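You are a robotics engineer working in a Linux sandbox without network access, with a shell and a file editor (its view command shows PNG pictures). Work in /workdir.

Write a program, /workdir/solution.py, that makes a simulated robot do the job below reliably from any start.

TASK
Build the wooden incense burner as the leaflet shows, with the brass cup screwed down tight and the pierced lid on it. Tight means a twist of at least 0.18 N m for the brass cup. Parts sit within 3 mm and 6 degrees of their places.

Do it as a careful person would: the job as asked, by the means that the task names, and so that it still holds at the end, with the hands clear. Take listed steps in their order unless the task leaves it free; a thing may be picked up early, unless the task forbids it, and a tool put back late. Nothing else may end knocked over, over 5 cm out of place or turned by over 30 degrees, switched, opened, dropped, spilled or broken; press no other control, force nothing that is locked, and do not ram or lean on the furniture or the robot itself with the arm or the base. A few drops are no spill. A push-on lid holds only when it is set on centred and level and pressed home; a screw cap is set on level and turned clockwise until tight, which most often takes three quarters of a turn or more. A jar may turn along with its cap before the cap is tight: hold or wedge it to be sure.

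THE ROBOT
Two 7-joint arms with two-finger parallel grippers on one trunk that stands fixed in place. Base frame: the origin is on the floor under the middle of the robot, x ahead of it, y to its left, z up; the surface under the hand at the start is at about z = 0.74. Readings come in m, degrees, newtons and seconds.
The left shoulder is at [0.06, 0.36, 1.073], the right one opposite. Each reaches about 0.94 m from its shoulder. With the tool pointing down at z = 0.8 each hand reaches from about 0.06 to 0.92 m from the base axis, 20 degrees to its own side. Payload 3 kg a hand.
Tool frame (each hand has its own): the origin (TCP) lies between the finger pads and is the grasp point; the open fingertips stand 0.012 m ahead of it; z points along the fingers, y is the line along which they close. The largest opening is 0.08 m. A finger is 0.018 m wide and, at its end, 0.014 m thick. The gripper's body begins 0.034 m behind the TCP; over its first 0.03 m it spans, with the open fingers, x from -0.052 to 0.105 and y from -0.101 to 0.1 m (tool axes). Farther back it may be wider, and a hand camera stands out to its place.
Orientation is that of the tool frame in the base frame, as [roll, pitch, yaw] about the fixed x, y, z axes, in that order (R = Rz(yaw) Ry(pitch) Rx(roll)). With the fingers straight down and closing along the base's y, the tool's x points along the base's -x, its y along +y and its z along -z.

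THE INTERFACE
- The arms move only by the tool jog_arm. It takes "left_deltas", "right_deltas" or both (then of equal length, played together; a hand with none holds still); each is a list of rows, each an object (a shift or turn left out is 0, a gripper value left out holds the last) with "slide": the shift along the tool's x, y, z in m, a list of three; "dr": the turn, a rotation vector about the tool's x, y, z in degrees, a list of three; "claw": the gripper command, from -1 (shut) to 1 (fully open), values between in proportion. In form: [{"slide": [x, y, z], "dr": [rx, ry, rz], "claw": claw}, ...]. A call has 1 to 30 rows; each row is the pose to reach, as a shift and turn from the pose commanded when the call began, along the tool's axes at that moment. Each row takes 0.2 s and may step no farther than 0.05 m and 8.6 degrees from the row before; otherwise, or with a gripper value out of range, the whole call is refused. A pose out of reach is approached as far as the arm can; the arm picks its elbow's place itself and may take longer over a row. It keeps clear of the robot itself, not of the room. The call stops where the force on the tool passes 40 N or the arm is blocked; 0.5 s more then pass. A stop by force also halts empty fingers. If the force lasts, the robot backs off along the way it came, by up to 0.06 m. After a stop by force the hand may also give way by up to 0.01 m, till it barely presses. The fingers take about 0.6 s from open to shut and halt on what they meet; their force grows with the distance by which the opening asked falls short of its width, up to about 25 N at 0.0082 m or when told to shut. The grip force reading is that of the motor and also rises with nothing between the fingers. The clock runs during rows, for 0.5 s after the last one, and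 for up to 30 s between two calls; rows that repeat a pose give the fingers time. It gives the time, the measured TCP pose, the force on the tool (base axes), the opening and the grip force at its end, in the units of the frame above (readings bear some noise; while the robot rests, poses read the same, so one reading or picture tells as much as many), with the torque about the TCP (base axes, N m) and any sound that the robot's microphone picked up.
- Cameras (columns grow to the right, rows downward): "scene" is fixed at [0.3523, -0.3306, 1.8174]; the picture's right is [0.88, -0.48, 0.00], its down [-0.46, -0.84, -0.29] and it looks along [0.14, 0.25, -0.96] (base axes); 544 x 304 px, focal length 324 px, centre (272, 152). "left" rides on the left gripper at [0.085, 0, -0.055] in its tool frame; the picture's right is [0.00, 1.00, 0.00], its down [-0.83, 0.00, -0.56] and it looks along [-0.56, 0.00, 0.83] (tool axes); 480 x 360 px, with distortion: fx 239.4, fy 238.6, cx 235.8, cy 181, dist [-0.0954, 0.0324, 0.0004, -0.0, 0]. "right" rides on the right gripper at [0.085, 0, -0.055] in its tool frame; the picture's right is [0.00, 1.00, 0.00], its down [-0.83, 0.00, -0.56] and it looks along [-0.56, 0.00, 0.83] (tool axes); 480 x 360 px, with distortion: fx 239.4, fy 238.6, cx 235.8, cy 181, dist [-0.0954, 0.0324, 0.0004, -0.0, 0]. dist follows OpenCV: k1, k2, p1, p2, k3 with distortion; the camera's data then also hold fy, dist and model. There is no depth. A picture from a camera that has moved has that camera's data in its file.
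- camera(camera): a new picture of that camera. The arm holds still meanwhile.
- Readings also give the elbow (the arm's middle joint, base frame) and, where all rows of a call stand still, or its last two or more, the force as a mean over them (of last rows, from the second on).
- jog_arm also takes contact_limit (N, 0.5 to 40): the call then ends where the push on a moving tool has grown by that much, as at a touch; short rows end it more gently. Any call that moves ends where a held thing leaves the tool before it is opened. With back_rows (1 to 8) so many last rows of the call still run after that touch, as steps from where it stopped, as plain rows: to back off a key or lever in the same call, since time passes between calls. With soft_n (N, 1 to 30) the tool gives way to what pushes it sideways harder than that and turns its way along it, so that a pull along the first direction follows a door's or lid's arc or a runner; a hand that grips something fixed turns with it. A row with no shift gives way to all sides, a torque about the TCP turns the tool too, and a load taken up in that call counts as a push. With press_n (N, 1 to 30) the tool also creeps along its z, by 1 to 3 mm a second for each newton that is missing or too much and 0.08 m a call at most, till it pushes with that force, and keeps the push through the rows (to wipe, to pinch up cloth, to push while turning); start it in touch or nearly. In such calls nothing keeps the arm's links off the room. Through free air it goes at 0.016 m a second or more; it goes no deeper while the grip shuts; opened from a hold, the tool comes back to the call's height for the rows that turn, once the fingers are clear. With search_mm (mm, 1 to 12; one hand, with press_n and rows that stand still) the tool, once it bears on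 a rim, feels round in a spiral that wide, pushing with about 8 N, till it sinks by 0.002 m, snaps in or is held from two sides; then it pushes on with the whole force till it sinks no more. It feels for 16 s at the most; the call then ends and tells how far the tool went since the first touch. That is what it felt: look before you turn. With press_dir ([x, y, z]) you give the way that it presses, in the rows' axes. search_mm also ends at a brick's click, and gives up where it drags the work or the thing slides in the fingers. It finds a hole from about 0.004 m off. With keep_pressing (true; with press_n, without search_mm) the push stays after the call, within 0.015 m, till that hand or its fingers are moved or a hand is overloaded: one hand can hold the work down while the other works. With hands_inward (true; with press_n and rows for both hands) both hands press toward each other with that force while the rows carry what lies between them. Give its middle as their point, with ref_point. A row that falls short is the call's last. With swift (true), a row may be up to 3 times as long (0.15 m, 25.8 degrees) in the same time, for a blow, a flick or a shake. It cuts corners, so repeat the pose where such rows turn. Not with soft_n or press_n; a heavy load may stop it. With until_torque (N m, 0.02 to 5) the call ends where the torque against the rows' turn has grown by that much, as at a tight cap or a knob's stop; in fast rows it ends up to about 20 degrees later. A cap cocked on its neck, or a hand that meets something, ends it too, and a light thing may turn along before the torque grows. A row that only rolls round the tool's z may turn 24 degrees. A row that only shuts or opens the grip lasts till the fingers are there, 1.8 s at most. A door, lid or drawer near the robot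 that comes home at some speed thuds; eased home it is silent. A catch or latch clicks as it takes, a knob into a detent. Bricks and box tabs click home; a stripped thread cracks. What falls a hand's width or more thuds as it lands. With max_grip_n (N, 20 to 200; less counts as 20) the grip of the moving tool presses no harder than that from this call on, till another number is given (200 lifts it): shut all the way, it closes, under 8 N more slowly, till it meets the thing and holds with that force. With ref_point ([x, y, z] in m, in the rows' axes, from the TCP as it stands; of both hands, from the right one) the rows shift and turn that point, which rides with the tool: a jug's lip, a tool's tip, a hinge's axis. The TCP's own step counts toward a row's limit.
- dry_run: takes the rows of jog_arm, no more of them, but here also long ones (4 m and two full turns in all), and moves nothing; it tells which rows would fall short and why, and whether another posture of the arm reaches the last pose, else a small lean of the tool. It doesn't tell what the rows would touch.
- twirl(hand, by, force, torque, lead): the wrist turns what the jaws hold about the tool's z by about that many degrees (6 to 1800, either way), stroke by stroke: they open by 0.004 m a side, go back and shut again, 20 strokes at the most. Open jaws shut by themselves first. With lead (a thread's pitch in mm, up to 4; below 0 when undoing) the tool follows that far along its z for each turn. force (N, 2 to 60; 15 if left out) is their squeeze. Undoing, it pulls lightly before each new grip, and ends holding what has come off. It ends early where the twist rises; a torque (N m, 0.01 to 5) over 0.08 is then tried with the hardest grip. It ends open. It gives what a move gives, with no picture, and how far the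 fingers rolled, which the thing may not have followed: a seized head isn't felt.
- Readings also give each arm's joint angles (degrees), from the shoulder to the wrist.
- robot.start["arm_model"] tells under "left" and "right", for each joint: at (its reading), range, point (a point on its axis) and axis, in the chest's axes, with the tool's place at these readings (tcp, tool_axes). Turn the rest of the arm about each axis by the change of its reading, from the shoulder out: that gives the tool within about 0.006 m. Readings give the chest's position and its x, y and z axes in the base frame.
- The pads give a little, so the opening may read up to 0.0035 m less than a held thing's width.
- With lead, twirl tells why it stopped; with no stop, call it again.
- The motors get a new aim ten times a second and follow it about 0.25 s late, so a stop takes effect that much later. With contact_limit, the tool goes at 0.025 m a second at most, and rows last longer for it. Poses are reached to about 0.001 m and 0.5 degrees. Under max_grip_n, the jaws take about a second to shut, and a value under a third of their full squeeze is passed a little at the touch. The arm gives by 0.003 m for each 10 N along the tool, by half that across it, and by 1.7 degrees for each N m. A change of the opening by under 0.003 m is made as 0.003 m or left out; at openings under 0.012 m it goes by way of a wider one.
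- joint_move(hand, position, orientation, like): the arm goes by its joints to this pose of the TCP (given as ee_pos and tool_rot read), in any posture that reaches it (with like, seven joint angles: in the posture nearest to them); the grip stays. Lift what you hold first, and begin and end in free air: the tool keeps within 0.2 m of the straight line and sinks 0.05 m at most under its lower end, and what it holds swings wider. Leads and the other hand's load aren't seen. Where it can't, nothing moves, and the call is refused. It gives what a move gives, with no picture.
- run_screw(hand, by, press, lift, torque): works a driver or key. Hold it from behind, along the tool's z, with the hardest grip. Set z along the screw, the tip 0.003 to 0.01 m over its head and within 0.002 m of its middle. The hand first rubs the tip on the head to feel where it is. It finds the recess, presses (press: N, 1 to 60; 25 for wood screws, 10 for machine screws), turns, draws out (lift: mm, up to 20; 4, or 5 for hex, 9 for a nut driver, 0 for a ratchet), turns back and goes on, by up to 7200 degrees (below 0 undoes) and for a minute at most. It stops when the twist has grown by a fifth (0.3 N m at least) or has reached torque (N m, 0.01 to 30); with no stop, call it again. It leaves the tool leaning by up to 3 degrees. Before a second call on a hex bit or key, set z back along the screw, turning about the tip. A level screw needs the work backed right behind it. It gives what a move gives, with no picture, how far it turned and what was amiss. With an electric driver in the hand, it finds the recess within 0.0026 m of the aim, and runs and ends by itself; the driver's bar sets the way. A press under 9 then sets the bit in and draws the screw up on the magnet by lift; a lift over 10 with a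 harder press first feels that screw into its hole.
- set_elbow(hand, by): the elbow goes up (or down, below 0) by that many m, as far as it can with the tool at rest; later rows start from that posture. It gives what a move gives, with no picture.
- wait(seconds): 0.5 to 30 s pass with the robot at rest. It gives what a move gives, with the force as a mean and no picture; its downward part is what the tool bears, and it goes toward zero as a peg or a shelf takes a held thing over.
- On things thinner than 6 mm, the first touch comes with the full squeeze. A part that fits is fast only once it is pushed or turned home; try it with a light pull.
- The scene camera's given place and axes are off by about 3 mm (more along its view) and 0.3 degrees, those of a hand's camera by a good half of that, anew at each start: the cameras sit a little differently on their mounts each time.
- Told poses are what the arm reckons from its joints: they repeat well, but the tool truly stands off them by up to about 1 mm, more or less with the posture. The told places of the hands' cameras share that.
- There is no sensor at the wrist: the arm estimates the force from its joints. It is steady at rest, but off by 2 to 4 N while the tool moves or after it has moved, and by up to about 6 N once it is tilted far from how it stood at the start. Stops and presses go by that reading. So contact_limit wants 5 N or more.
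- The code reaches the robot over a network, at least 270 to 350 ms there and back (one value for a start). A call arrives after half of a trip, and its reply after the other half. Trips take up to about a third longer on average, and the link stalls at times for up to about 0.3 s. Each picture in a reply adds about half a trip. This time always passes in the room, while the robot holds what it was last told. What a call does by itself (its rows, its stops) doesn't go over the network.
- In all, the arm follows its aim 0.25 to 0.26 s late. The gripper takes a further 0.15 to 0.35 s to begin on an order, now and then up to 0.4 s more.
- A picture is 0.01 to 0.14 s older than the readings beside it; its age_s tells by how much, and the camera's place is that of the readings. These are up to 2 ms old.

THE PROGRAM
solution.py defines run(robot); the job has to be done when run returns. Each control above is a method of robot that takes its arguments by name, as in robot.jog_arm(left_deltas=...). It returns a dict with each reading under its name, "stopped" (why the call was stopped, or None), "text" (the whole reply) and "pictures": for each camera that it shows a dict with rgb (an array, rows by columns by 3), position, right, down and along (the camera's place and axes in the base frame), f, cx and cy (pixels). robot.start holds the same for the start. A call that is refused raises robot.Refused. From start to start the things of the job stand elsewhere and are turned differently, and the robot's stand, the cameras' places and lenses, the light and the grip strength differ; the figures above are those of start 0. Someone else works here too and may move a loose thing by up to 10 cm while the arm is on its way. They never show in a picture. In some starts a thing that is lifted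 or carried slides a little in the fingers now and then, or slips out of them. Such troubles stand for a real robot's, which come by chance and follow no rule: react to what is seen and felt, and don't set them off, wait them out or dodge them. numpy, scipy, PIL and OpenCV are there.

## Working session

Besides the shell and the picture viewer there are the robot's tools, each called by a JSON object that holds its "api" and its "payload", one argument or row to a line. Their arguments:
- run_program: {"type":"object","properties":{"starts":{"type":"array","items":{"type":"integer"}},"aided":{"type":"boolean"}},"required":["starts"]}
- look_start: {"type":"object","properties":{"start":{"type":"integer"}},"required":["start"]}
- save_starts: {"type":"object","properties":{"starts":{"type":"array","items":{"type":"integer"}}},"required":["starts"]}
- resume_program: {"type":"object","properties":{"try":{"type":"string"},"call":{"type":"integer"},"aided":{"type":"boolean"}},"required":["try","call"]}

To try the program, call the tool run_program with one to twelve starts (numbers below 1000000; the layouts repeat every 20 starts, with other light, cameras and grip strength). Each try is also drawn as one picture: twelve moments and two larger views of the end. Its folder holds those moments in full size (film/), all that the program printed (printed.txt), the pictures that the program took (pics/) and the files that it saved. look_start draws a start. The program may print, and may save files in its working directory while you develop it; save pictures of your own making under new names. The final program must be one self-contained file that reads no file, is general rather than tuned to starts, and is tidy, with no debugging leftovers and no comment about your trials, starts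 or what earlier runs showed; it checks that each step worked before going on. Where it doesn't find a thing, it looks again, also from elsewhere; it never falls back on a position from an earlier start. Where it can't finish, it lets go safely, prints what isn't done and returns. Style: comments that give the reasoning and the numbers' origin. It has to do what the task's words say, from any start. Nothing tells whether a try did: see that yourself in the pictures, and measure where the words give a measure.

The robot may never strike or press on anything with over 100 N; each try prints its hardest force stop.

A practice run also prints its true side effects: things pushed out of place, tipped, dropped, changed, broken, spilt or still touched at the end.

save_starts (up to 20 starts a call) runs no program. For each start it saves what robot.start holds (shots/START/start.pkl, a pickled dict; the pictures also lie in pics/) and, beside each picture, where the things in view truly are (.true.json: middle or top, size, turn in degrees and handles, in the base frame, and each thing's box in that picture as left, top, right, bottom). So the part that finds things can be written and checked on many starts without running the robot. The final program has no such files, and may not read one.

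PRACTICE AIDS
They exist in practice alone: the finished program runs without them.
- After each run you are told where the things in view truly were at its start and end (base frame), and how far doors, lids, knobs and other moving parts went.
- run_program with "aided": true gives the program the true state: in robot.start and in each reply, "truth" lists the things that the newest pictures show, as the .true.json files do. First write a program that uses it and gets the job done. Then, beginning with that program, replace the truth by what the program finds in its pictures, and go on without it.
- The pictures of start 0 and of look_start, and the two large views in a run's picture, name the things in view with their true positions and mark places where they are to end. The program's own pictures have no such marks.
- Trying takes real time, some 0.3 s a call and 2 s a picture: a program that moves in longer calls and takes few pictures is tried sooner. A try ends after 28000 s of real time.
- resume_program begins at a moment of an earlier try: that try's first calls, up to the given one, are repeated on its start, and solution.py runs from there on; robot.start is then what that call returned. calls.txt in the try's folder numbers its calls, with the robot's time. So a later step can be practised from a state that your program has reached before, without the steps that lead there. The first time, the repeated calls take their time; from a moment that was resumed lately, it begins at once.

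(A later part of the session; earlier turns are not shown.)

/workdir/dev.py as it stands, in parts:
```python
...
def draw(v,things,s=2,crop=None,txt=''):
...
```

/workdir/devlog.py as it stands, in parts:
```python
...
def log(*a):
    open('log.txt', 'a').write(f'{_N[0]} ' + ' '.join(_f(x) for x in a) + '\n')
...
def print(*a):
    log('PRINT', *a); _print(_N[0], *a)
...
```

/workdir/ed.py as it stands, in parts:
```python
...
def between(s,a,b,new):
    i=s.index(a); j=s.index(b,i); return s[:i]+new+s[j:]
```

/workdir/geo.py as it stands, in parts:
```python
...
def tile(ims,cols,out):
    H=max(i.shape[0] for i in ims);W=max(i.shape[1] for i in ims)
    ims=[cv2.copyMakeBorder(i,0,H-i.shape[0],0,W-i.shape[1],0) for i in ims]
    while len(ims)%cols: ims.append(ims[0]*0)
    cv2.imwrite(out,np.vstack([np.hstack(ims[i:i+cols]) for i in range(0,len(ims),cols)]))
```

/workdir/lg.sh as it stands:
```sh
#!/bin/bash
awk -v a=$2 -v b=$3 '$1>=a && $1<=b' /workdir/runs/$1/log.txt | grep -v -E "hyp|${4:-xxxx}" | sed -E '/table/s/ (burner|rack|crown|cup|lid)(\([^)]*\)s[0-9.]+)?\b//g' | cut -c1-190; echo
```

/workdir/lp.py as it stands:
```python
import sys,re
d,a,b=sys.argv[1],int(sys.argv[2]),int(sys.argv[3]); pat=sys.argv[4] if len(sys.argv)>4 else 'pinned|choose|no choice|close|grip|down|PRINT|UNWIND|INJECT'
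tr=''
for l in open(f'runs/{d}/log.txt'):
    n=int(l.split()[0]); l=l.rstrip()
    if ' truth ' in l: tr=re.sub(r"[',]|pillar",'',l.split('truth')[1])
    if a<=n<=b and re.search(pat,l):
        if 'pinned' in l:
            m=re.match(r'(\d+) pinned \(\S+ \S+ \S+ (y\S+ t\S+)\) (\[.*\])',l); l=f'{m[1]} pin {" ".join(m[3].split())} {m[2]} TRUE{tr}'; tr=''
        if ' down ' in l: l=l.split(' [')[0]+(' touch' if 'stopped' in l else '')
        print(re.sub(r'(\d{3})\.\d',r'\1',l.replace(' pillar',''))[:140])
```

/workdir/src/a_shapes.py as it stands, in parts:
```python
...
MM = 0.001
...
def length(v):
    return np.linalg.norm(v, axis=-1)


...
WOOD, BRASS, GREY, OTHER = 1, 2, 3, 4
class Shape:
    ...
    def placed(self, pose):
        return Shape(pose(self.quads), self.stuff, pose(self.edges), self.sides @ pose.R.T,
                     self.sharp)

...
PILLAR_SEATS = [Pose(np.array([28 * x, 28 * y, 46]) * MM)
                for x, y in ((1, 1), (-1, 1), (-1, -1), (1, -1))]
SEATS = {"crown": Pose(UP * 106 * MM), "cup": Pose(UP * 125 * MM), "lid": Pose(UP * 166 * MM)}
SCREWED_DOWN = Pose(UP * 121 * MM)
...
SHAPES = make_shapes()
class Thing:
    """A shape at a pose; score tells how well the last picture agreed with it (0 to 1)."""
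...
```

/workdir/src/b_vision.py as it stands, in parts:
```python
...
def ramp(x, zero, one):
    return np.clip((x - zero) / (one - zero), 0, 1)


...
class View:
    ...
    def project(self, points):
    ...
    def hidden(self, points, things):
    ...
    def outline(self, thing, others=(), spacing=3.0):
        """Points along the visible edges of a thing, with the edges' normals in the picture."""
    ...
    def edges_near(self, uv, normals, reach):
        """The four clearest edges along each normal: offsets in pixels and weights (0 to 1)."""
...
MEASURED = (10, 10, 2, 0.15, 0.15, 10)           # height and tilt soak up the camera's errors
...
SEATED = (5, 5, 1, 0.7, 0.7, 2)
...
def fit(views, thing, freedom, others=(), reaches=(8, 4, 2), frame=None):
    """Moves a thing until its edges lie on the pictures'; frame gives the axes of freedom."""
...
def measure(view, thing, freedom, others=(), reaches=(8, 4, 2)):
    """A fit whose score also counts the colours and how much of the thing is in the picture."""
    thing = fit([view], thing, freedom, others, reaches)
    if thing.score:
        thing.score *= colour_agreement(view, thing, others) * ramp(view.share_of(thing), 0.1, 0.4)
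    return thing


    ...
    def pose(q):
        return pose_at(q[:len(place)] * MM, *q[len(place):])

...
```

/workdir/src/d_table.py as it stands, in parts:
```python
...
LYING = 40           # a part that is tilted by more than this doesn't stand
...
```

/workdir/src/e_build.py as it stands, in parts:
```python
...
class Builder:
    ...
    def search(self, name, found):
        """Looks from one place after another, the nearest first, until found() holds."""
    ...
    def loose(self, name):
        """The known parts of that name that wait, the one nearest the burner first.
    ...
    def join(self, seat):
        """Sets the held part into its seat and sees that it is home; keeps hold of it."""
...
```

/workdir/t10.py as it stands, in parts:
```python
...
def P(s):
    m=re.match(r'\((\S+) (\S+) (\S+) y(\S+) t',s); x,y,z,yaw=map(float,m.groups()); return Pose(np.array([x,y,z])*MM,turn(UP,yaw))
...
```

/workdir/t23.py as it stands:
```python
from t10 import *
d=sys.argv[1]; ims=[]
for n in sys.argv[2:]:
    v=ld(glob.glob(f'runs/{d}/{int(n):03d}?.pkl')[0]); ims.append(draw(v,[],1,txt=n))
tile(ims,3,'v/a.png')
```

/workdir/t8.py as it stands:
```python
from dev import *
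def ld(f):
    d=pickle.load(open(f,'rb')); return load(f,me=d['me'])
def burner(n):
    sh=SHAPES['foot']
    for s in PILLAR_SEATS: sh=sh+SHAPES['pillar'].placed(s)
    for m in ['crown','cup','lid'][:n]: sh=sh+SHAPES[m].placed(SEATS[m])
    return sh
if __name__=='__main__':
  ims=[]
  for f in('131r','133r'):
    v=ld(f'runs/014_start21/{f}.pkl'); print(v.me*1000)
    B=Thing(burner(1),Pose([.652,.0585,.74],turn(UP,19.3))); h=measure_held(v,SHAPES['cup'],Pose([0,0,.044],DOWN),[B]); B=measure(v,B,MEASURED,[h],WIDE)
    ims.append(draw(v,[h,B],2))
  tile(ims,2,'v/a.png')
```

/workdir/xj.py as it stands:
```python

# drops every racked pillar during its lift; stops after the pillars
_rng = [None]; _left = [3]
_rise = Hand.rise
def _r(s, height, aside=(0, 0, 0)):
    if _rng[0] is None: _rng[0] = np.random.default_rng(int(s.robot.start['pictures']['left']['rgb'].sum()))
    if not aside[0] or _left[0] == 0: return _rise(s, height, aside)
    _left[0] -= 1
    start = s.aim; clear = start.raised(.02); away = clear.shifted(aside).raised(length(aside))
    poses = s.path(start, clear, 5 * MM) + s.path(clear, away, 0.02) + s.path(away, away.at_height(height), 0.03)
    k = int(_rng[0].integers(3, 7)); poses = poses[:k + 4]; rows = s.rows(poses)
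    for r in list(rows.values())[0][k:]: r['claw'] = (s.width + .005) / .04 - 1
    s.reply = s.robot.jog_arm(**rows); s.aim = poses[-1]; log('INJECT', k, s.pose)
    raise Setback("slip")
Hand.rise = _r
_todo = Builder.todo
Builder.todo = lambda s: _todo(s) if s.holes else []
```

```bash
cd /workdir; python - <<'EOF'
s=open('lp.py').read()
s=s.replace("    if ' truth ' in l: tr=re.sub(r\"[',]|pillar\",'',l.split('truth')[1])","    if ' truth ' in l: tr=' '.join('%d,%d,%d/%d'%(*[x*1000 for x in t[1]],t[3]) for t in eval('['+l.split('truth')[1].replace(') (','),(')+']'))")
s=s.replace("TRUE{tr}","T {tr}").replace("'pinned|choose|no choice|close|grip|down","'pinned|choose|no choice|grip|down")
open('lp.py','w').write(s)
EOF
python lp.py 037_start109 41 215; echo; python lp.py 037_start110 130 300; ./lg.sh 037_start112 268 286 'truth|count'
```

```text
41 INJECT 4 (537 201 868 y43.0 t0.1)
41 PRINT Setback: slip.
54 pin [751 264 750] y73.1 t89.9 T 823,619,748/89 751,265,749/90 533,315,775/90 816,304,749/90
55 choose left 21.6 124 (757 284 756 y73.1 t135) 25
62 grip 0.0159 (33.6 0.1 45.0 y7.9 t135)
64 choose left -8.8 15 (590 60.0 795 y-60.0 t135) 49
68 down (590 59.8 796 y-60.2 t134)
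80 pin [594 52.3 777] y-10.6 t0.5 T 823,619,748/89 594,53,775/0 533,315,775/90 816,304,749/90
81 choose left -19.8 19 (594 52.0 796 y-55.6 t0.0) 54
88 grip 0.0156 (0.0 0.6 56.0 y-45.1 t0.1)
90 choose left -5.7 15 (401 -94.4 841 y-83.1 t0.3) 6
112 pin [534 314 776] y-62.6 t89.9 T 823,619,748/89 533,315,775/90 816,304,749/90
113 choose left 1.7 -10 (544 295 782 y-62.6 t135) 45
120 grip 0.0159 (34.8 -0.4 44.4 y-0.4 t135)
122 choose left -10.3 16 (550 60.0 796 y-60.0 t135) 49
125 down (550 59.6 796 y-60.1 t134)
137 pin [553 52.5 777] y-10.7 t0.3 T 553,54,775/180 816,304,749/90
138 choose left -19.9 21 (553 52.4 796 y-55.7 t0.0) 54
145 grip 0.0156 (0.2 0.0 55.8 y-45.0 t0.2)
147 choose left -4.2 10 (417 -40.5 842 y-83.2 t0.1) 6
183 pin [817 302 750] y-258 t89.0 T 823,619,748/89 816,304,749/90
184 choose left 49.4 -31 (813 323 753 y-78.8 t0.0) 37
191 grip 0.0161 (-56.6 -0.4 5.1 y-179 t90.0)
192 no choice left 0
193 choose left 15.0 -133 (470 100 753 y-210 t0.0) 28
196 down (470 100 753 y-210 t0.3) touch
208 pin [451 106 750] y-210 t87.9 T 823,619,748/89 450,108,748/90
209 choose left 1.8 47 (469 96.1 756 y-30.9 t135) 45

130 down (590 -340 753 y-180 t0.2)
142 pin [ 570 -335 747] y-181 t87.8 T 583,175,775/90 569,-334,748/90 714,24,748/90
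143 choose right 2.2 -49 (591 -335 756 y-1.6 t135) 45
150 grip 0.0159 (-15.3 0.2 -4.7 y-173 t44.8)
152 choose right -15.3 -17 (590 -340 795 y30.0 t135) 174
155 down (590 -340 796 y30.4 t135)
167 pin [ 596 -336 775] y-16.1 t0.6 T 583,175,775/90 596,-336,775/0 714,24,748/90
168 choose right -19.7 -19 (596 -337 796 y28.9 t0.0) 54
175 grip 0.0156 (-0.2 -0.2 55.7 y45.1 t0.2)
177 choose right -4.1 -47 (558 -161 840 y19.6 t0.4) 6
205 PRINT Setback: the isn't where it seemed to be.
210 UNWIND [4.8, -29.4, -25.4, 150, -14.3, 57.3, -9.6]
216 pin [714 23.2 751] y67.7 t87.6 T 583,175,775/90 714,24,748/90
219 choose right 65.4 -43 (706 4.0 753 y31.8 t0.0) 4
226 grip 0.0159 (11.8 -7.6 4.7 y-35.3 t89.9)
227 no choice right 0
228 choose right 14.2 133 (590 -340 753 y-180 t0.1) 111
231 down (590 -340 753 y-179 t0.1)
243 pin [ 568 -346 747] y-165 t89.0 T 583,175,775/90 568,-345,749/90
244 choose right -0.3 -33 (588 -341 756 y14.5 t135) 43
251 grip 0.0159 (-15.2 0.2 -4.7 y-182 t44.8)
253 choose right -15.4 -17 (590 -340 795 y30.0 t135) 168
256 down (590 -340 796 y30.1 t135)
268 pin [ 596 -336 775] y-10.9 t0.5 T 
269 choose right -19.9 -28 (596 -336 796 y19.1 t0.0) 54
276 grip 0.0159 (-0.2 -0.1 56.1 y30.0 t0.1)
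278 choose right -4.8 -8 (520 -120 842 y64.7 t0.3) 6
269 sits pillar (530.9 79.0 741.1 y-14.0 t0.1)s0.73 (564.9 100.4 788.3 y-13.9 t0.1)s0.72 off [ 1.   0.2 -1.3] 1.0
272 table None pillar(607.8 -70.7 748.6 y-186.0 t90.0)s0.46 racked []
274 table pillar racked []
276 table pillar racked []
278 table pillar pillar(557.8 237.0 748.6 y-21.0 t90.0)s0.50 racked []
278 PRINT Setback: the pillar isn't where it seemed to be.
280 table None pillar racked []
282 table pillar racked []
284 table pillar racked []
286 table pillar racked []
286 PRINT Setback: the pillar isn't where it seemed to be.
```

```bash
cd /workdir && export OMP_NUM_THREADS=1 OPENBLAS_NUM_THREADS=1; python - <<'EOF'
from t10 import *
ims=[];b=[]
for n in (272,282,284):
    v=ld(glob.glob(f'runs/037_start112/{n:03d}?.pkl')[0]); ims.append(draw(v,[],1,txt=str(n))); b.append((np.dstack([v.white,v.paint*.5,v.likeness[BRASS]])*255).astype(np.uint8)[::-1,::-1].copy())
tile(ims+b,3,'v/a.png')
EOF
```

```text
(no output)
```

View /workdir/v/a.png

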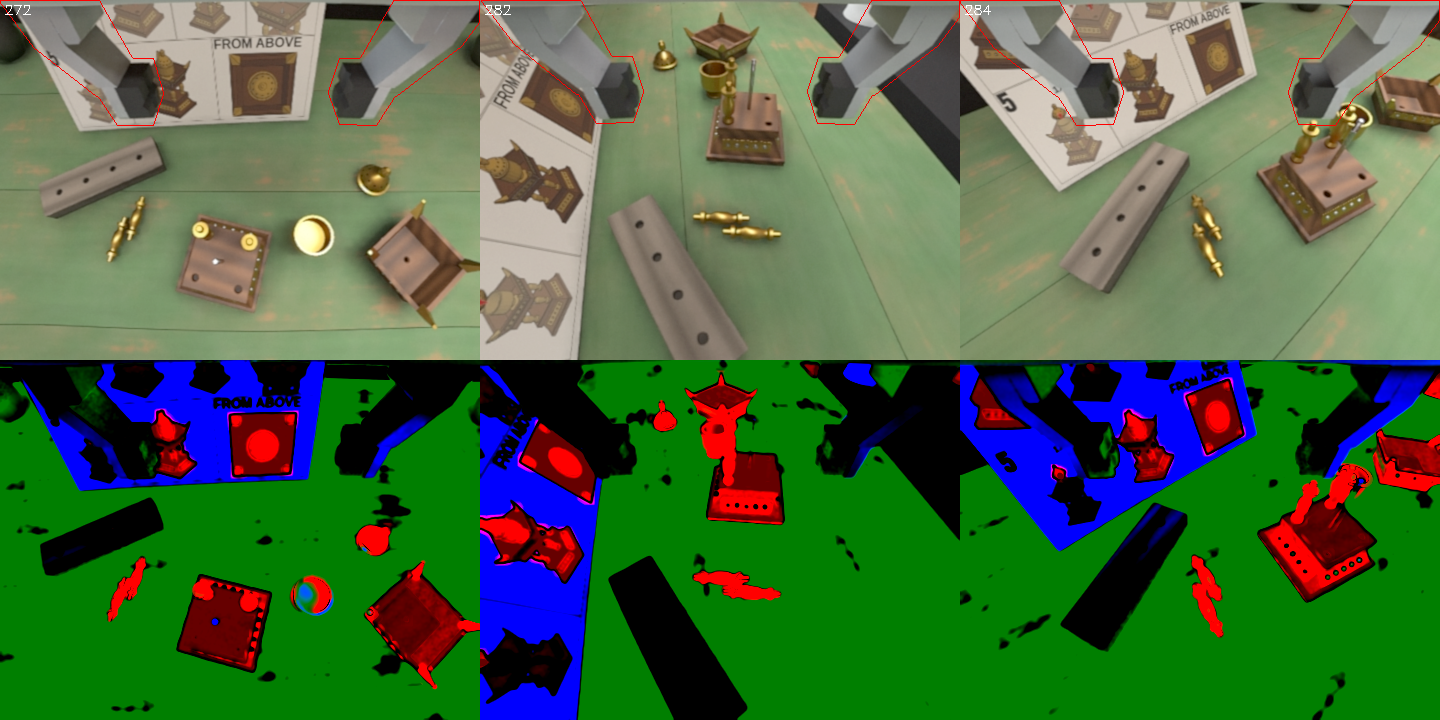

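```bash
cd /workdir && cat > e1.py <<'EOF'
from ed import *
f='src/e_build.py'; s=open(f).read()
s=between(s,'    def loose(self','    # ------------------------------------------------------------ choosing','''    def loose(self, name):
        """The known parts of that name that wait, in the order in which to take them."""
        strays = [thing for other, thing in self.table.things.items() if other == name]
        if name != "pillar":
            return strays
        burner = self.table.last_seen["burner"]
        racked = sorted(self.table.racked, key=lambda part: length(part.middle - burner.middle))
        # A stray comes first, unless it lies so near the rack's pillars that they are in the way.
        hemmed_in = any(stray.pose.tilt > LYING and length(stray.middle - part.middle) < 0.08
                        for stray in strays for part in racked)
        return racked + strays if hemmed_in else strays + racked

''')
open(f,'w').write(s)
EOF
python e1.py; ./build.sh; python names.py
```

```text
1755 solution.py
unused set()
```

{"api": "run_program", "payload": {
  "starts": [111,113,114,115,116,117,118,119,130,132,127,128]
}}

```text
start 111: the program ran to its end; ended at 564 s after 356 calls; force stops 0; side effects: none; picture: runs/038_start111/film.png
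truly, at the start (base frame, m): burner foot middle [0.64, 0.051, 0.806], turned -43.0 degrees; brass pillar middle [0.714, 0.33, 0.791], turned -86.0 degrees; brass pillar middle [0.718, 0.285, 0.791], turned -86.0 degrees; brass pillar middle [0.722, 0.239, 0.791], turned -86.0 degrees; brass pillar middle [0.725, 0.193, 0.791], turned -86.0 degrees; burner crown middle [0.574, -0.131, 0.77], turned -102.0 degrees; pierced lid middle [0.799, -0.399, 0.766], turned -174.0 degrees; brass cup middle [0.648, -0.272, 0.766], turned -17.0 degrees; pillar rack middle [0.72, 0.262, 0.753], turned -86.0 degrees
truly, at the end (base frame, m): burner foot middle [0.645, 0.051, 0.806], turned -74.0 degrees; brass pillar middle [0.61, 0.069, 0.821], turned -107.0 degrees; brass pillar middle [0.68, 0.031, 0.821], turned -101.0 degrees; brass pillar middle [0.664, 0.085, 0.821], turned -152.0 degrees; brass pillar middle [0.626, 0.016, 0.821], turned -151.0 degrees; burner crown middle [0.645, 0.05, 0.876], turned -165.0 degrees; pierced lid middle [0.645, 0.05, 0.932], turned -144.0 degrees; brass cup middle [0.645, 0.051, 0.887], turned -48.0 degrees
332 Setback: the lid isn't where it was.
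356 The incense burner is built.

start 113: the program ran to its end; ended at 565 s after 366 calls; force stops 0; side effects: none; picture: runs/038_start113/film.png
truly, at the start (base frame, m): burner foot middle [0.626, -0.01, 0.806], turned 71.0 degrees; brass pillar middle [0.431, 0.301, 0.791], turned -93.0 degrees; brass pillar middle [0.429, 0.255, 0.791], turned -93.0 degrees; brass pillar middle [0.427, 0.209, 0.791], turned -93.0 degrees; brass pillar middle [0.424, 0.163, 0.791], turned -93.0 degrees; burner crown middle [0.352, -0.086, 0.77], turned 108.0 degrees; pierced lid middle [0.504, -0.255, 0.766], turned -55.0 degrees; brass cup middle [0.285, -0.298, 0.766], turned -46.0 degrees; pillar rack middle [0.428, 0.232, 0.753], turned -93.0 degrees; leaflet middle [0.824, -0.039, 0.873], turned -91.0 degrees
truly, at the end (base frame, m): burner foot middle [0.628, -0.006, 0.806], turned 54.0 degrees; brass pillar middle [0.623, 0.033, 0.821], turned -113.0 degrees; brass pillar middle [0.59, -0.011, 0.821], turned 156.0 degrees; brass pillar middle [0.634, -0.044, 0.821], turned -153.0 degrees; brass pillar middle [0.667, 0.0, 0.821], turned -94.0 degrees; burner crown middle [0.629, -0.006, 0.876], turned -37.0 degrees; pierced lid middle [0.628, -0.005, 0.932], turned -58.0 degrees; brass cup middle [0.628, -0.006, 0.887], turned -26.0 degrees; pillar rack middle [0.428, 0.232, 0.753], turned -93.0 degrees
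366 The incense burner is built.

start 114: the program ran to its end; ended at 590 s after 363 calls; force stops 0; side effects: none; picture: runs/038_start114/film.png
truly, at the start (base frame, m): burner foot middle [0.618, 0.013, 0.806], turned -13.0 degrees; brass pillar middle [0.633, 0.323, 0.791], turned -103.0 degrees; brass pillar middle [0.622, 0.279, 0.791], turned -103.0 degrees; brass pillar middle [0.611, 0.234, 0.791], turned -103.0 degrees; brass pillar middle [0.601, 0.189, 0.791], turned -103.0 degrees; burner crown middle [0.63, -0.197, 0.77], turned -117.0 degrees; pierced lid middle [0.622, -0.329, 0.766], turned 6.0 degrees; brass cup middle [0.61, -0.415, 0.766], turned 11.0 degrees; pillar rack middle [0.617, 0.256, 0.753], turned -103.0 degrees; leaflet middle [0.902, -0.094, 0.873], turned -96.0 degrees
truly, at the end (base frame, m): burner foot middle [0.622, 0.012, 0.806], turned -16.0 degrees; brass pillar middle [0.603, 0.046, 0.821], turned -94.0 degrees; brass pillar middle [0.587, -0.007, 0.821], turned 176.0 degrees; brass pillar middle [0.657, 0.031, 0.821], turned -94.0 degrees; brass pillar middle [0.641, -0.022, 0.821], turned -139.0 degrees; burner crown middle [0.622, 0.012, 0.876], turned -106.0 degrees; pierced lid middle [0.622, 0.013, 0.932], turned 32.0 degrees; brass cup middle [0.622, 0.012, 0.887], turned 12.0 degrees; pillar rack middle [0.617, 0.256, 0.753], turned -103.0 degrees
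127 Setback: the crown isn't where it was.
363 The incense burner is built.

start 115: the program ran to its end; ended at 537 s after 318 calls; force stops 0; side effects: none; picture: runs/038_start115/film.png
truly, at the start (base frame, m): burner foot middle [0.662, -0.049, 0.806], turned 155.0 degrees; brass pillar middle [0.439, 0.163, 0.791], turned -65.0 degrees; brass pillar middle [0.458, 0.121, 0.791], turned -65.0 degrees; brass pillar middle [0.477, 0.079, 0.791], turned -65.0 degrees; brass pillar middle [0.496, 0.038, 0.791], turned -65.0 degrees; burner crown middle [0.649, -0.247, 0.77], turned -103.0 degrees; pierced lid middle [0.522, -0.407, 0.766], turned -146.0 degrees; brass cup middle [0.672, -0.413, 0.766], turned -67.0 degrees; pillar rack middle [0.467, 0.1, 0.753], turned -65.0 degrees
truly, at the end (base frame, m): burner foot middle [0.671, -0.046, 0.806], turned 150.0 degrees; brass pillar middle [0.632, -0.056, 0.821], turned -88.0 degrees; brass pillar middle [0.681, -0.084, 0.821], turned -44.0 degrees; brass pillar middle [0.709, -0.036, 0.821], turned -94.0 degrees; burner crown middle [0.671, -0.046, 0.876], turned -120.0 degrees; pierced lid middle [0.67, -0.047, 0.932], turned -121.0 degrees; brass cup middle [0.671, -0.046, 0.887], turned -63.0 degrees
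318 The incense burner is built.

start 116: the program ran to its end; ended at 706 s after 422 calls; force stops 0; side effects: none; picture: runs/038_start116/film.png
truly, at the start (base frame, m): burner foot middle [0.505, 0.09, 0.806], turned -174.0 degrees; brass pillar middle [0.576, 0.355, 0.791], turned -72.0 degrees; brass pillar middle [0.59, 0.311, 0.791], turned -72.0 degrees; brass pillar middle [0.604, 0.267, 0.791], turned -72.0 degrees; brass pillar middle [0.619, 0.223, 0.791], turned -72.0 degrees; burner crown middle [0.39, -0.187, 0.77], turned 70.0 degrees; pierced lid middle [0.543, -0.246, 0.766], turned -97.0 degrees; brass cup middle [0.675, -0.244, 0.766], turned -13.0 degrees; pillar rack middle [0.597, 0.289, 0.753], turned -72.0 degrees; leaflet middle [0.84, 0.084, 0.873], turned -88.0 degrees
truly, at the end (base frame, m): burner foot middle [0.514, 0.09, 0.806], turned -180.0 degrees; brass pillar middle [0.485, 0.118, 0.821], turned -119.0 degrees; brass pillar middle [0.542, 0.118, 0.821], turned -88.0 degrees; brass pillar middle [0.542, 0.062, 0.821], turned -122.0 degrees; burner crown middle [0.514, 0.09, 0.876], turned -180.0 degrees; pierced lid middle [0.514, 0.09, 0.932], turned -63.0 degrees; brass cup middle [0.514, 0.09, 0.887], turned 7.0 degrees; pillar rack middle [0.597, 0.289, 0.753], turned -72.0 degrees
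52 Setback: the pillar has slid in the fingers.
158 Setback: the part slipped out of the fingers.
178 Setback: the crown isn't where it was.
215 Setback: the cup isn't where it was.
422 The incense burner is built.

start 117: the program ran to its end; ended at 564 s after 345 calls; force stops 0; side effects: none; picture: runs/038_start117/film.png
truly, at the start (base frame, m): burner foot middle [0.461, 0.072, 0.806], turned 98.0 degrees; brass pillar middle [0.477, 0.343, 0.791], turned -113.0 degrees; brass pillar middle [0.459, 0.301, 0.791], turned -113.0 degrees; brass pillar middle [0.441, 0.258, 0.791], turned -113.0 degrees; brass pillar middle [0.424, 0.216, 0.791], turned -113.0 degrees; burner crown middle [0.379, -0.212, 0.77], turned 172.0 degrees; pierced lid middle [0.516, -0.378, 0.766], turned 14.0 degrees; brass cup middle [0.532, -0.173, 0.766], turned -162.0 degrees; leaflet middle [0.708, 0.073, 0.873], turned -94.0 degrees; pillar rack middle [0.45, 0.28, 0.753], turned -113.0 degrees
truly, at the end (base frame, m): burner foot middle [0.458, 0.076, 0.806], turned 92.0 degrees; brass pillar middle [0.43, 0.103, 0.821], turned 167.0 degrees; brass pillar middle [0.431, 0.047, 0.821], turned 123.0 degrees; brass pillar middle [0.485, 0.105, 0.821], turned -119.0 degrees; brass pillar middle [0.487, 0.049, 0.821], turned -125.0 degrees; burner crown middle [0.458, 0.076, 0.876], turned -89.0 degrees; pierced lid middle [0.48, -0.077, 0.756], turned -27.0 degrees; brass cup middle [0.458, 0.076, 0.887], turned -163.0 degrees; pillar rack middle [0.45, 0.28, 0.753], turned -113.0 degrees
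322 Setback: the part slipped out of the fingers.
339 Setback: the right hand didn't get through (stopped in row 7 (right hand): the force on the tool changed by as much as was asked; the commanded pose now lies on the row's line, as far along as the tool got).
345 The incense burner is built.

start 118: the program ran to its end; ended at 677 s after 399 calls; force stops 0; side effects: none; picture: runs/038_start118/film.png
truly, at the start (base frame, m): burner foot middle [0.406, 0.093, 0.806], turned -2.0 degrees; brass pillar middle [0.436, 0.354, 0.791], turned -78.0 degrees; brass pillar middle [0.446, 0.309, 0.791], turned -78.0 degrees; brass pillar middle [0.456, 0.264, 0.791], turned -78.0 degrees; brass pillar middle [0.465, 0.219, 0.791], turned -78.0 degrees; burner crown middle [0.341, -0.087, 0.77], turned -161.0 degrees; pierced lid middle [0.545, -0.252, 0.766], turned -105.0 degrees; brass cup middle [0.595, -0.003, 0.766], turned 48.0 degrees; pillar rack middle [0.451, 0.286, 0.753], turned -78.0 degrees; leaflet middle [0.81, 0.075, 0.873], turned -91.0 degrees
truly, at the end (base frame, m): burner foot middle [0.409, 0.094, 0.806], turned -6.0 degrees; brass pillar middle [0.379, 0.069, 0.821], turned -37.0 degrees; brass pillar middle [0.384, 0.124, 0.821], turned -55.0 degrees; brass pillar middle [0.434, 0.063, 0.821], turned -128.0 degrees; burner crown middle [0.409, 0.094, 0.876], turned -95.0 degrees; pierced lid middle [0.409, 0.094, 0.932], turned -99.0 degrees; brass cup middle [0.409, 0.094, 0.887], turned 22.0 degrees; pillar rack middle [0.451, 0.286, 0.753], turned -78.0 degrees
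42 Setback: the pillar has slid in the fingers.
94 Setback: the pillar has slid in the fingers.
165 Setback: the crown isn't where it was.
399 The incense burner is built.

start 119: the program ran to its end; ended at 569 s after 364 calls; force stops 0; side effects: none; picture: runs/038_start119/film.png
truly, at the start (base frame, m): burner foot middle [0.616, -0.179, 0.806], turned -78.0 degrees; brass pillar middle [0.54, 0.184, 0.791], turned -68.0 degrees; brass pillar middle [0.558, 0.142, 0.791], turned -68.0 degrees; brass pillar middle [0.575, 0.099, 0.791], turned -68.0 degrees; brass pillar middle [0.592, 0.057, 0.791], turned -68.0 degrees; burner crown middle [0.434, -0.223, 0.77], turned 46.0 degrees; pierced lid middle [0.728, -0.38, 0.766], turned 21.0 degrees; brass cup middle [0.605, -0.299, 0.766], turned 120.0 degrees; pillar rack middle [0.566, 0.121, 0.753], turned -68.0 degrees; leaflet middle [0.858, -0.105, 0.873], turned -86.0 degrees
truly, at the end (base frame, m): burner foot middle [0.618, -0.178, 0.806], turned -96.0 degrees; brass pillar middle [0.587, -0.203, 0.821], turned -109.0 degrees; brass pillar middle [0.593, -0.148, 0.821], turned -154.0 degrees; brass pillar middle [0.644, -0.209, 0.821], turned -154.0 degrees; brass pillar middle [0.649, -0.153, 0.821], turned -109.0 degrees; burner crown middle [0.618, -0.178, 0.876], turned -6.0 degrees; pierced lid middle [0.618, -0.178, 0.932], turned 27.0 degrees; brass cup middle [0.618, -0.178, 0.887], turned 4.0 degrees
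340 Setback: the lid isn't where it was.
364 The incense burner is built.

start 130: the program ran to its end; ended at 618 s after 368 calls; force stops 0; side effects: none; picture: runs/038_start130/film.png
truly, at the start (base frame, m): burner foot middle [0.519, -0.16, 0.806], turned -48.0 degrees; brass pillar middle [0.594, 0.19, 0.791], turned -82.0 degrees; brass pillar middle [0.6, 0.144, 0.791], turned -82.0 degrees; brass pillar middle [0.606, 0.098, 0.791], turned -82.0 degrees; brass pillar middle [0.613, 0.053, 0.791], turned -82.0 degrees; burner crown middle [0.452, 0.139, 0.77], turned 57.0 degrees; pierced lid middle [0.777, -0.317, 0.766], turned 156.0 degrees; brass cup middle [0.399, -0.318, 0.766], turned -20.0 degrees; pillar rack middle [0.603, 0.121, 0.753], turned -82.0 degrees; leaflet middle [0.836, -0.022, 0.873], turned -84.0 degrees
truly, at the end (base frame, m): burner foot middle [0.52, -0.154, 0.806], turned -68.0 degrees; brass pillar middle [0.535, -0.118, 0.821], turned -146.0 degrees; brass pillar middle [0.483, -0.138, 0.821], turned -94.0 degrees; brass pillar middle [0.504, -0.19, 0.821], turned -164.0 degrees; brass pillar middle [0.556, -0.17, 0.821], turned -125.0 degrees; burner crown middle [0.519, -0.155, 0.876], turned 22.0 degrees; pierced lid middle [0.519, -0.154, 0.932], turned 171.0 degrees; brass cup middle [0.52, -0.154, 0.887], turned -76.0 degrees
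368 The incense burner is built.

start 132: the program ran to its end; ended at 572 s after 353 calls; force stops 0; side effects: none; picture: runs/038_start132/film.png
truly, at the start (base frame, m): burner foot middle [0.531, 0.079, 0.806], turned 76.0 degrees; brass pillar middle [0.629, 0.347, 0.791], turned -64.0 degrees; brass pillar middle [0.649, 0.306, 0.791], turned -64.0 degrees; brass pillar middle [0.669, 0.264, 0.791], turned -64.0 degrees; brass pillar middle [0.69, 0.223, 0.791], turned -64.0 degrees; burner crown middle [0.53, -0.191, 0.77], turned 127.0 degrees; pierced lid middle [0.659, -0.163, 0.766], turned 169.0 degrees; brass cup middle [0.565, -0.042, 0.766], turned -89.0 degrees; pillar rack middle [0.659, 0.285, 0.753], turned -64.0 degrees; leaflet middle [0.86, 0.151, 0.873], turned -87.0 degrees
truly, at the end (base frame, m): burner foot middle [0.53, 0.088, 0.806], turned 51.0 degrees; brass pillar middle [0.527, 0.127, 0.821], turned -116.0 degrees; brass pillar middle [0.491, 0.084, 0.821], turned -75.0 degrees; brass pillar middle [0.57, 0.092, 0.821], turned -161.0 degrees; brass pillar middle [0.535, 0.048, 0.821], turned -162.0 degrees; burner crown middle [0.53, 0.088, 0.876], turned 141.0 degrees; pierced lid middle [0.531, 0.088, 0.932], turned -161.0 degrees; brass cup middle [0.53, 0.088, 0.887], turned 179.0 degrees; pillar rack middle [0.659, 0.285, 0.753], turned -64.0 degrees
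353 The incense burner is built.

start 127: the program ran to its end; ended at 535 s after 334 calls; force stops 0; side effects: none; picture: runs/038_start127/film.png
truly, at the start (base frame, m): burner foot middle [0.531, 0.045, 0.806], turned 3.0 degrees; brass pillar middle [0.685, 0.344, 0.791], turned -98.0 degrees; brass pillar middle [0.679, 0.299, 0.791], turned -98.0 degrees; brass pillar middle [0.673, 0.253, 0.791], turned -98.0 degrees; brass pillar middle [0.667, 0.208, 0.791], turned -98.0 degrees; burner crown middle [0.573, -0.17, 0.77], turned 145.0 degrees; pierced lid middle [0.792, -0.332, 0.766], turned 12.0 degrees; brass cup middle [0.708, -0.193, 0.766], turned 121.0 degrees; pillar rack middle [0.676, 0.276, 0.753], turned -98.0 degrees; leaflet middle [0.899, -0.041, 0.873], turned -91.0 degrees
truly, at the end (base frame, m): burner foot middle [0.536, 0.048, 0.806], turned -4.0 degrees; brass pillar middle [0.562, 0.018, 0.821], turned -126.0 degrees; brass pillar middle [0.51, 0.077, 0.821], turned -83.0 degrees; brass pillar middle [0.505, 0.022, 0.821], turned -171.0 degrees; brass pillar middle [0.566, 0.074, 0.821], turned -126.0 degrees; burner crown middle [0.536, 0.048, 0.876], turned 176.0 degrees; pierced lid middle [0.536, 0.048, 0.932], turned 47.0 degrees; brass cup middle [0.536, 0.048, 0.887], turned 124.0 degrees; pillar rack middle [0.676, 0.276, 0.753], turned -98.0 degrees
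334 The incense burner is built.

start 128: the program ran to its end; ended at 580 s after 345 calls; force stops 0; side effects: none; picture: runs/038_start128/film.png
truly, at the start (base frame, m): burner foot middle [0.675, -0.105, 0.806], turned 79.0 degrees; brass pillar middle [0.649, 0.149, 0.791], turned -125.0 degrees; brass pillar middle [0.623, 0.112, 0.791], turned -125.0 degrees; brass pillar middle [0.596, 0.074, 0.791], turned -125.0 degrees; brass pillar middle [0.57, 0.036, 0.791], turned -125.0 degrees; burner crown middle [0.434, -0.174, 0.77], turned 124.0 degrees; pierced lid middle [0.557, -0.491, 0.766], turned -58.0 degrees; brass cup middle [0.706, -0.266, 0.766], turned -131.0 degrees; pillar rack middle [0.609, 0.093, 0.753], turned -125.0 degrees; leaflet middle [0.874, -0.064, 0.873], turned -85.0 degrees
truly, at the end (base frame, m): burner foot middle [0.678, -0.102, 0.806], turned 74.0 degrees; brass pillar middle [0.643, -0.121, 0.821], turned -47.0 degrees; brass pillar middle [0.658, -0.068, 0.821], turned 88.0 degrees; brass pillar middle [0.697, -0.137, 0.821], turned -73.0 degrees; brass pillar middle [0.712, -0.083, 0.821], turned 178.0 degrees; burner crown middle [0.678, -0.103, 0.876], turned 74.0 degrees; pierced lid middle [0.678, -0.103, 0.932], turned -8.0 degrees; brass cup middle [0.678, -0.102, 0.887], turned -157.0 degrees
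309 Setback: the part slipped out of the fingers.
345 The incense burner is built.
```

```bash
cd /workdir; export OMP_NUM_THREADS=1 OPENBLAS_NUM_THREADS=1; ./lg.sh 038_start117 320 345 | cut -c1-150; grep -E "^(32[6-9]|33.) table" runs/038_start117/log.txt | grep -o -E "^[0-9]+|lid\([^)]*\)s[0-9.]+" | tr '\n' ' '; echo; python lp.py 038_start116 158 195 'pinned|choose|close|PRINT';  python lp.py 038_start128 309 330 'pinned|choose|close|PRINT'; python - <<'EOF'
import re,glob,numpy as np,collections
R=collections.defaultdict(list)
for f in glob.glob('runs/03[58]_*/log.txt'):
    for l in open(f):
        m=re.search(r'sits (\w+) .*s(\S+) \(.*s(\S+) off \[(.*)\] (\S+)',l)
        if m: R[m[1]].append([float(m[2]),float(m[3]),np.linalg.norm(np.array(m[4].split(),float)),float(m[5])])
for k,r in R.items(): print(k,len(r),np.percentile(r,[0,5,50,100],axis=0).T.round(2).tolist())
EOF
python t23.py 038_start117 330 337 344
```

```text
321 choose right -20.0 -24 (457.8 76.1 950.4 y68.8 t0.2) 6
322   >> jog_arm stopped in row 14 (right hand): the held thing left the tool; the commanded pose is now the measured one
322 PRINT Setback: the part slipped out of the fingers.
326 table None racked []
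328 table racked []
330 table racked []
332 table racked []
332 pinned (460.9 -92.0 768.9 y35.0 t116.6) [480.3 -77.8 756.8] (460.9 -92.0 768.6 y35.0 t116.6)s0.00
333 choose right 47.8 -43 (492.6 -68.7 756.0 y36.4 t25.0) 1
337 close lid (460.6 -93.4 769.0 y39.2 t116.6)s0.66
339 PRINT Setback: the right hand didn't get through (stopped in row 7 (right hand): the force on the tool changed by as much as was asked; the comman
342 table None racked []
344 sits lid (458.3 76.2 740.4 y1.5 t0.1)s0.72 (458.5 77.3 904.2 y1.4 t0.5)s0.57 off [-0.9 -0.1  2.2] 0.96
345 PRINT The incense burner is built.

326 lid(461.8 -91.7 766.2 y36.6 t117.0)s0.59 328 lid(460.5 -90.3 766.8 y36.8 t117.0)s0.56 330 lid(461.6 -91.1 766.8 y36.3 t117.0)s0.68 332 lid(461.5 -93.0 766.5 y35.9 t117.0)s0.69 
158 PRINT Setback: the part slipped out of the fingers.
171 pin [474 -44.8 756] y37.0 t2.5 T 
174 choose left -9.6 41 (436 -71.8 772 y-53.0 t21.5) 4
178 close crown (473 -52.2 740 y37.4 t0.0)s0.88
178 PRINT Setback: the crown isn't where it was.
188 pin [473 -55.5 749] y38.9 t8.4 T 
189 choose left -7.2 -51 (501 -87.4 772 y-141 t21.5) 4
193 close crown (474 -52.3 740 y37.2 t0.0)s0.87
309 PRINT Setback: the part slipped out of the fingers.
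319 pin [ 563 -515. 766] y-41.7 t1.9 T 
320 choose right -20.0 -25 (562 -515 784 y3.2 t0.0) 54
324 close lid (563 -514 739 y-41.8 t0.0)s0.86
329 choose right -19.7 -17 (677 -102 950 y51.0 t0.1) 6
pillar 87 [[0.66, 0.68, 0.77, 0.91], [0.53, 0.6, 0.74, 0.84], [0.1, 0.22, 0.64, 1.35], [0.66, 1.0, 1.0, 1.0]]
crown 21 [[0.56, 0.57, 0.71, 0.83], [0.7, 0.72, 0.79, 0.84], [0.14, 0.3, 0.57, 1.64], [0.93, 0.94, 1.0, 1.0]]
cup 42 [[0.47, 0.57, 0.79, 0.87], [0.57, 0.64, 0.76, 0.89], [0.1, 0.14, 0.5, 1.1], [0.57, 0.65, 0.75, 1.0]]
lid 21 [[0.71, 0.72, 0.8, 0.88], [0.57, 0.67, 0.83, 0.9], [0.24, 0.36, 0.78, 2.38], [0.96, 1.0, 1.0, 1.0]]
```

View /workdir/v/a.png

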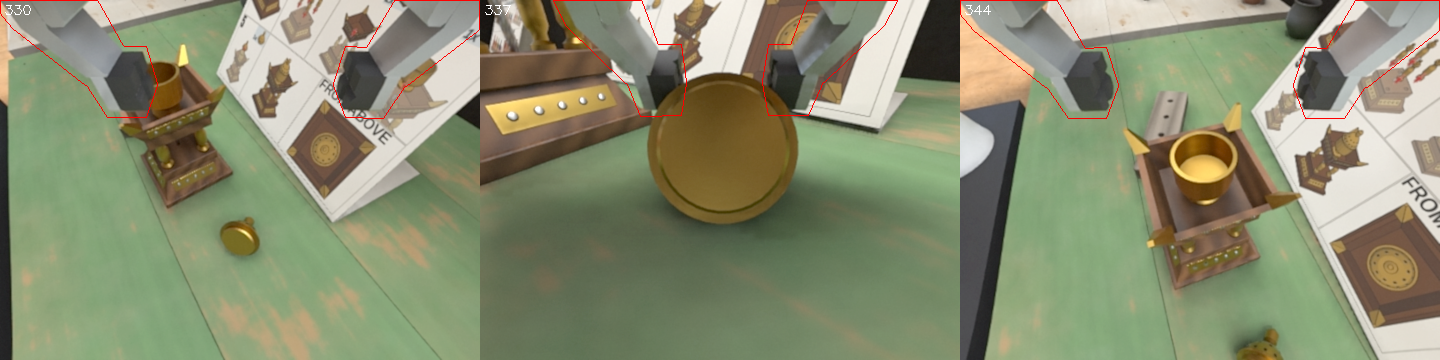

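```bash
cd /workdir && export OMP_NUM_THREADS=1 OPENBLAS_NUM_THREADS=1; cat > t25.py <<'EOF'
from t10 import *
import collections
def support(v,p,n):
    if len(p)<8: return np.nan
    r,w=v.edges_near(v.project(p),n,2); return (ramp(w,.05,.45)*ramp(abs(r),1.5,.7)).max(1).mean()
def ev(v,B,name,seat):
    goal=B.pose@seat; part=fit([v],Thing(SHAPES[name],goal),SEATED,[B])
    p,n=v.outline(B,[],2); h=v.hidden(p,[part]); q,m=v.outline(part,[B],2); far=KDTree(v.project(p)).query(v.project(q))[0]>4
    return part.score,length(part.pose.p-goal.p)/MM,support(v,p[h],n[h]),support(v,q[far],m[far]),part.score-support(v,p[h],n[h]),support(v,q[far],m[far])-support(v,p[h],n[h])
def bur(k):
    sh=sum(map(SHAPES['pillar'].placed,PILLAR_SEATS),SHAPES['foot'])
    if k>0: sh=sh+SHAPES['crown'].placed(SEATS['crown'])
    if k>1: sh=sh+SHAPES['cup'].placed(SCREWED_DOWN)
    return sh
BS=[bur(k) for k in range(3)]; N=['crown','cup','lid']; R=collections.defaultdict(list)
for d in sorted(glob.glob('runs/03[58]_*')):
    cups=0
    for l in open(d+'/log.txt'):
        m=re.match(r'(\d+) (?:sits (\w+)|count) (\([^)]*\))',l)
        if not m or m[2]=='pillar': continue
        v=ld(glob.glob(f'{d}/{int(m[1]):03d}?.pkl')[0]); k=N.index(m[2]) if m[2] else -1; cups+=k==1
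        for j,pos in ((k,1),(k+1,0)):
            if not 0<=j<3 or (k==1 and cups==1 and not pos): continue
            seat=SCREWED_DOWN if j==1 and cups==2 else SEATS[N[j]]
            B=measure(v,Thing(BS[j],P(m[3])),MEASURED,[Thing(SHAPES[N[j]],P(m[3])@seat)])
            if d.endswith('117') and k==2: pos=0; print(np.round(ev(v,B,N[j],seat),2))
            R[N[j],pos].append(ev(v,B,N[j],seat))
print('cols: score off covered own score-covered own-covered')
for k in sorted(R): print(k,len(R[k]),np.nanpercentile(R[k],[0,50,100],axis=0).T.round(2).tolist())
EOF
python t25.py; cat t21.py | head -30
```

```text
[ 0.56  2.4   0.88  0.   -0.31 -0.88]
cols: score off covered own score-covered own-covered
('crown', 0) 24 [[0.05, 0.09, 0.18], [0.65, 2.93, 7.56], [0.19, 0.75, 0.82], [0.02, 0.06, 0.16], [-0.76, -0.64, -0.13], [-0.79, -0.67, -0.15]]
('crown', 1) 21 [[0.7, 0.8, 0.84], [0.16, 0.6, 1.66], [0.03, 0.05, 0.08], [0.74, 0.82, 0.86], [0.65, 0.74, 0.79], [0.69, 0.78, 0.81]]
('cup', 0) 21 [[0.02, 0.05, 0.13], [2.14, 5.25, 8.73], [0.62, 0.8, 0.87], [0.01, 0.04, 0.12], [-0.85, -0.74, -0.52], [-0.87, -0.75, -0.5]]
('cup', 1) 42 [[0.58, 0.76, 0.89], [0.08, 0.49, 1.13], [0.02, 0.1, 0.22], [0.54, 0.75, 0.9], [0.5, 0.64, 0.84], [0.46, 0.65, 0.88]]
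('lid', 0) 22 [[0.34, 0.41, 0.56], [1.42, 3.55, 4.96], [0.57, 0.81, 0.9], [0.0, 0.05, 0.13], [-0.51, -0.37, -0.11], [-0.88, -0.75, -0.51]]
('lid', 1) 20 [[0.67, 0.84, 0.9], [0.23, 0.73, 1.3], [0.16, 0.24, 0.34], [0.54, 0.8, 0.91], [0.43, 0.58, 0.67], [0.24, 0.51, 0.72]]
from t8 import *
# fraction of fallen pillars (rolled against things) that have a clear grasp
rng=np.random.default_rng(0)
def bare(name):
    h=Hand.__new__(Hand); h.side=1 if name=='left' else -1; h.shoulder=np.array([.06,.36*h.side,1.073]); return h
H=[bare('left'),bare('right')]; sh=SHAPES['pillar']; res=[]; ims=[]
for s in range(0,20):
    v=loadstart(s,'scene'); th=truthings(v.truth)
    foot=[t for t in th if t.name=='foot']; rack=[t for t in th if t.name=='rack']
    if not foot or not rack: continue
    th=[t for t in th if t.name!='pillar']+[Thing(sh,foot[0].pose@q) for q in PILLAR_SEATS[:3]]
    pts=np.concatenate([t.pose(t.shape.dots) for t in th]); tree=KDTree(pts)
    k=0
    while k<8:
        t=(foot+rack)[k%2]; xy=t.middle[:2]+rng.uniform(-.15,.15,2); yaw=rng.uniform(0,180) if k<4 else t.pose.yaw+90*rng.integers(2)
        p=sh.resting(xy,yaw,90); d=tree.query(p(sh.dots))[0].min()
        loc=abs(t.pose.inverse()([*xy,0])[:2]); 
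        if not .001<d<.03 or (loc<t.shape.corners.max(0)[:2]).all(): continue
        k+=1; best=None
        for o in grasps('pillar',p):
            if any(abs(h.wrist_turn(o.tool))<135 and h.stretch(o.tool)<.78 for h in H) and room(o,pts)>0: best=min(best if best is not None else 999,o.penalty)
        if best is None:
            im=np.zeros((200,200,3),np.uint8)
            for q,c in((pts,(160,160,160)),(p(sh.dots),(0,255,255))):
                for u in ((xy-q[:,:2])*500+100).astype(int): cv2.circle(im,(int(u[1]),int(u[0])),1,c,-1)
            cv2.putText(im,'%.2f %.2f'%tuple(xy),(2,12),0,.4,(0,255,0)); im[0]=im[:,0]=255; ims.append(im)
        res.append((t.name,k>4,best))
import collections
for key in [(n,a) for n in('foot','rack') for a in(False,True)]: print(key,dict(collections.Counter(r[2] for r in res if r[:2]==key)))
tile(ims[:24],6,'v/a.png')
```

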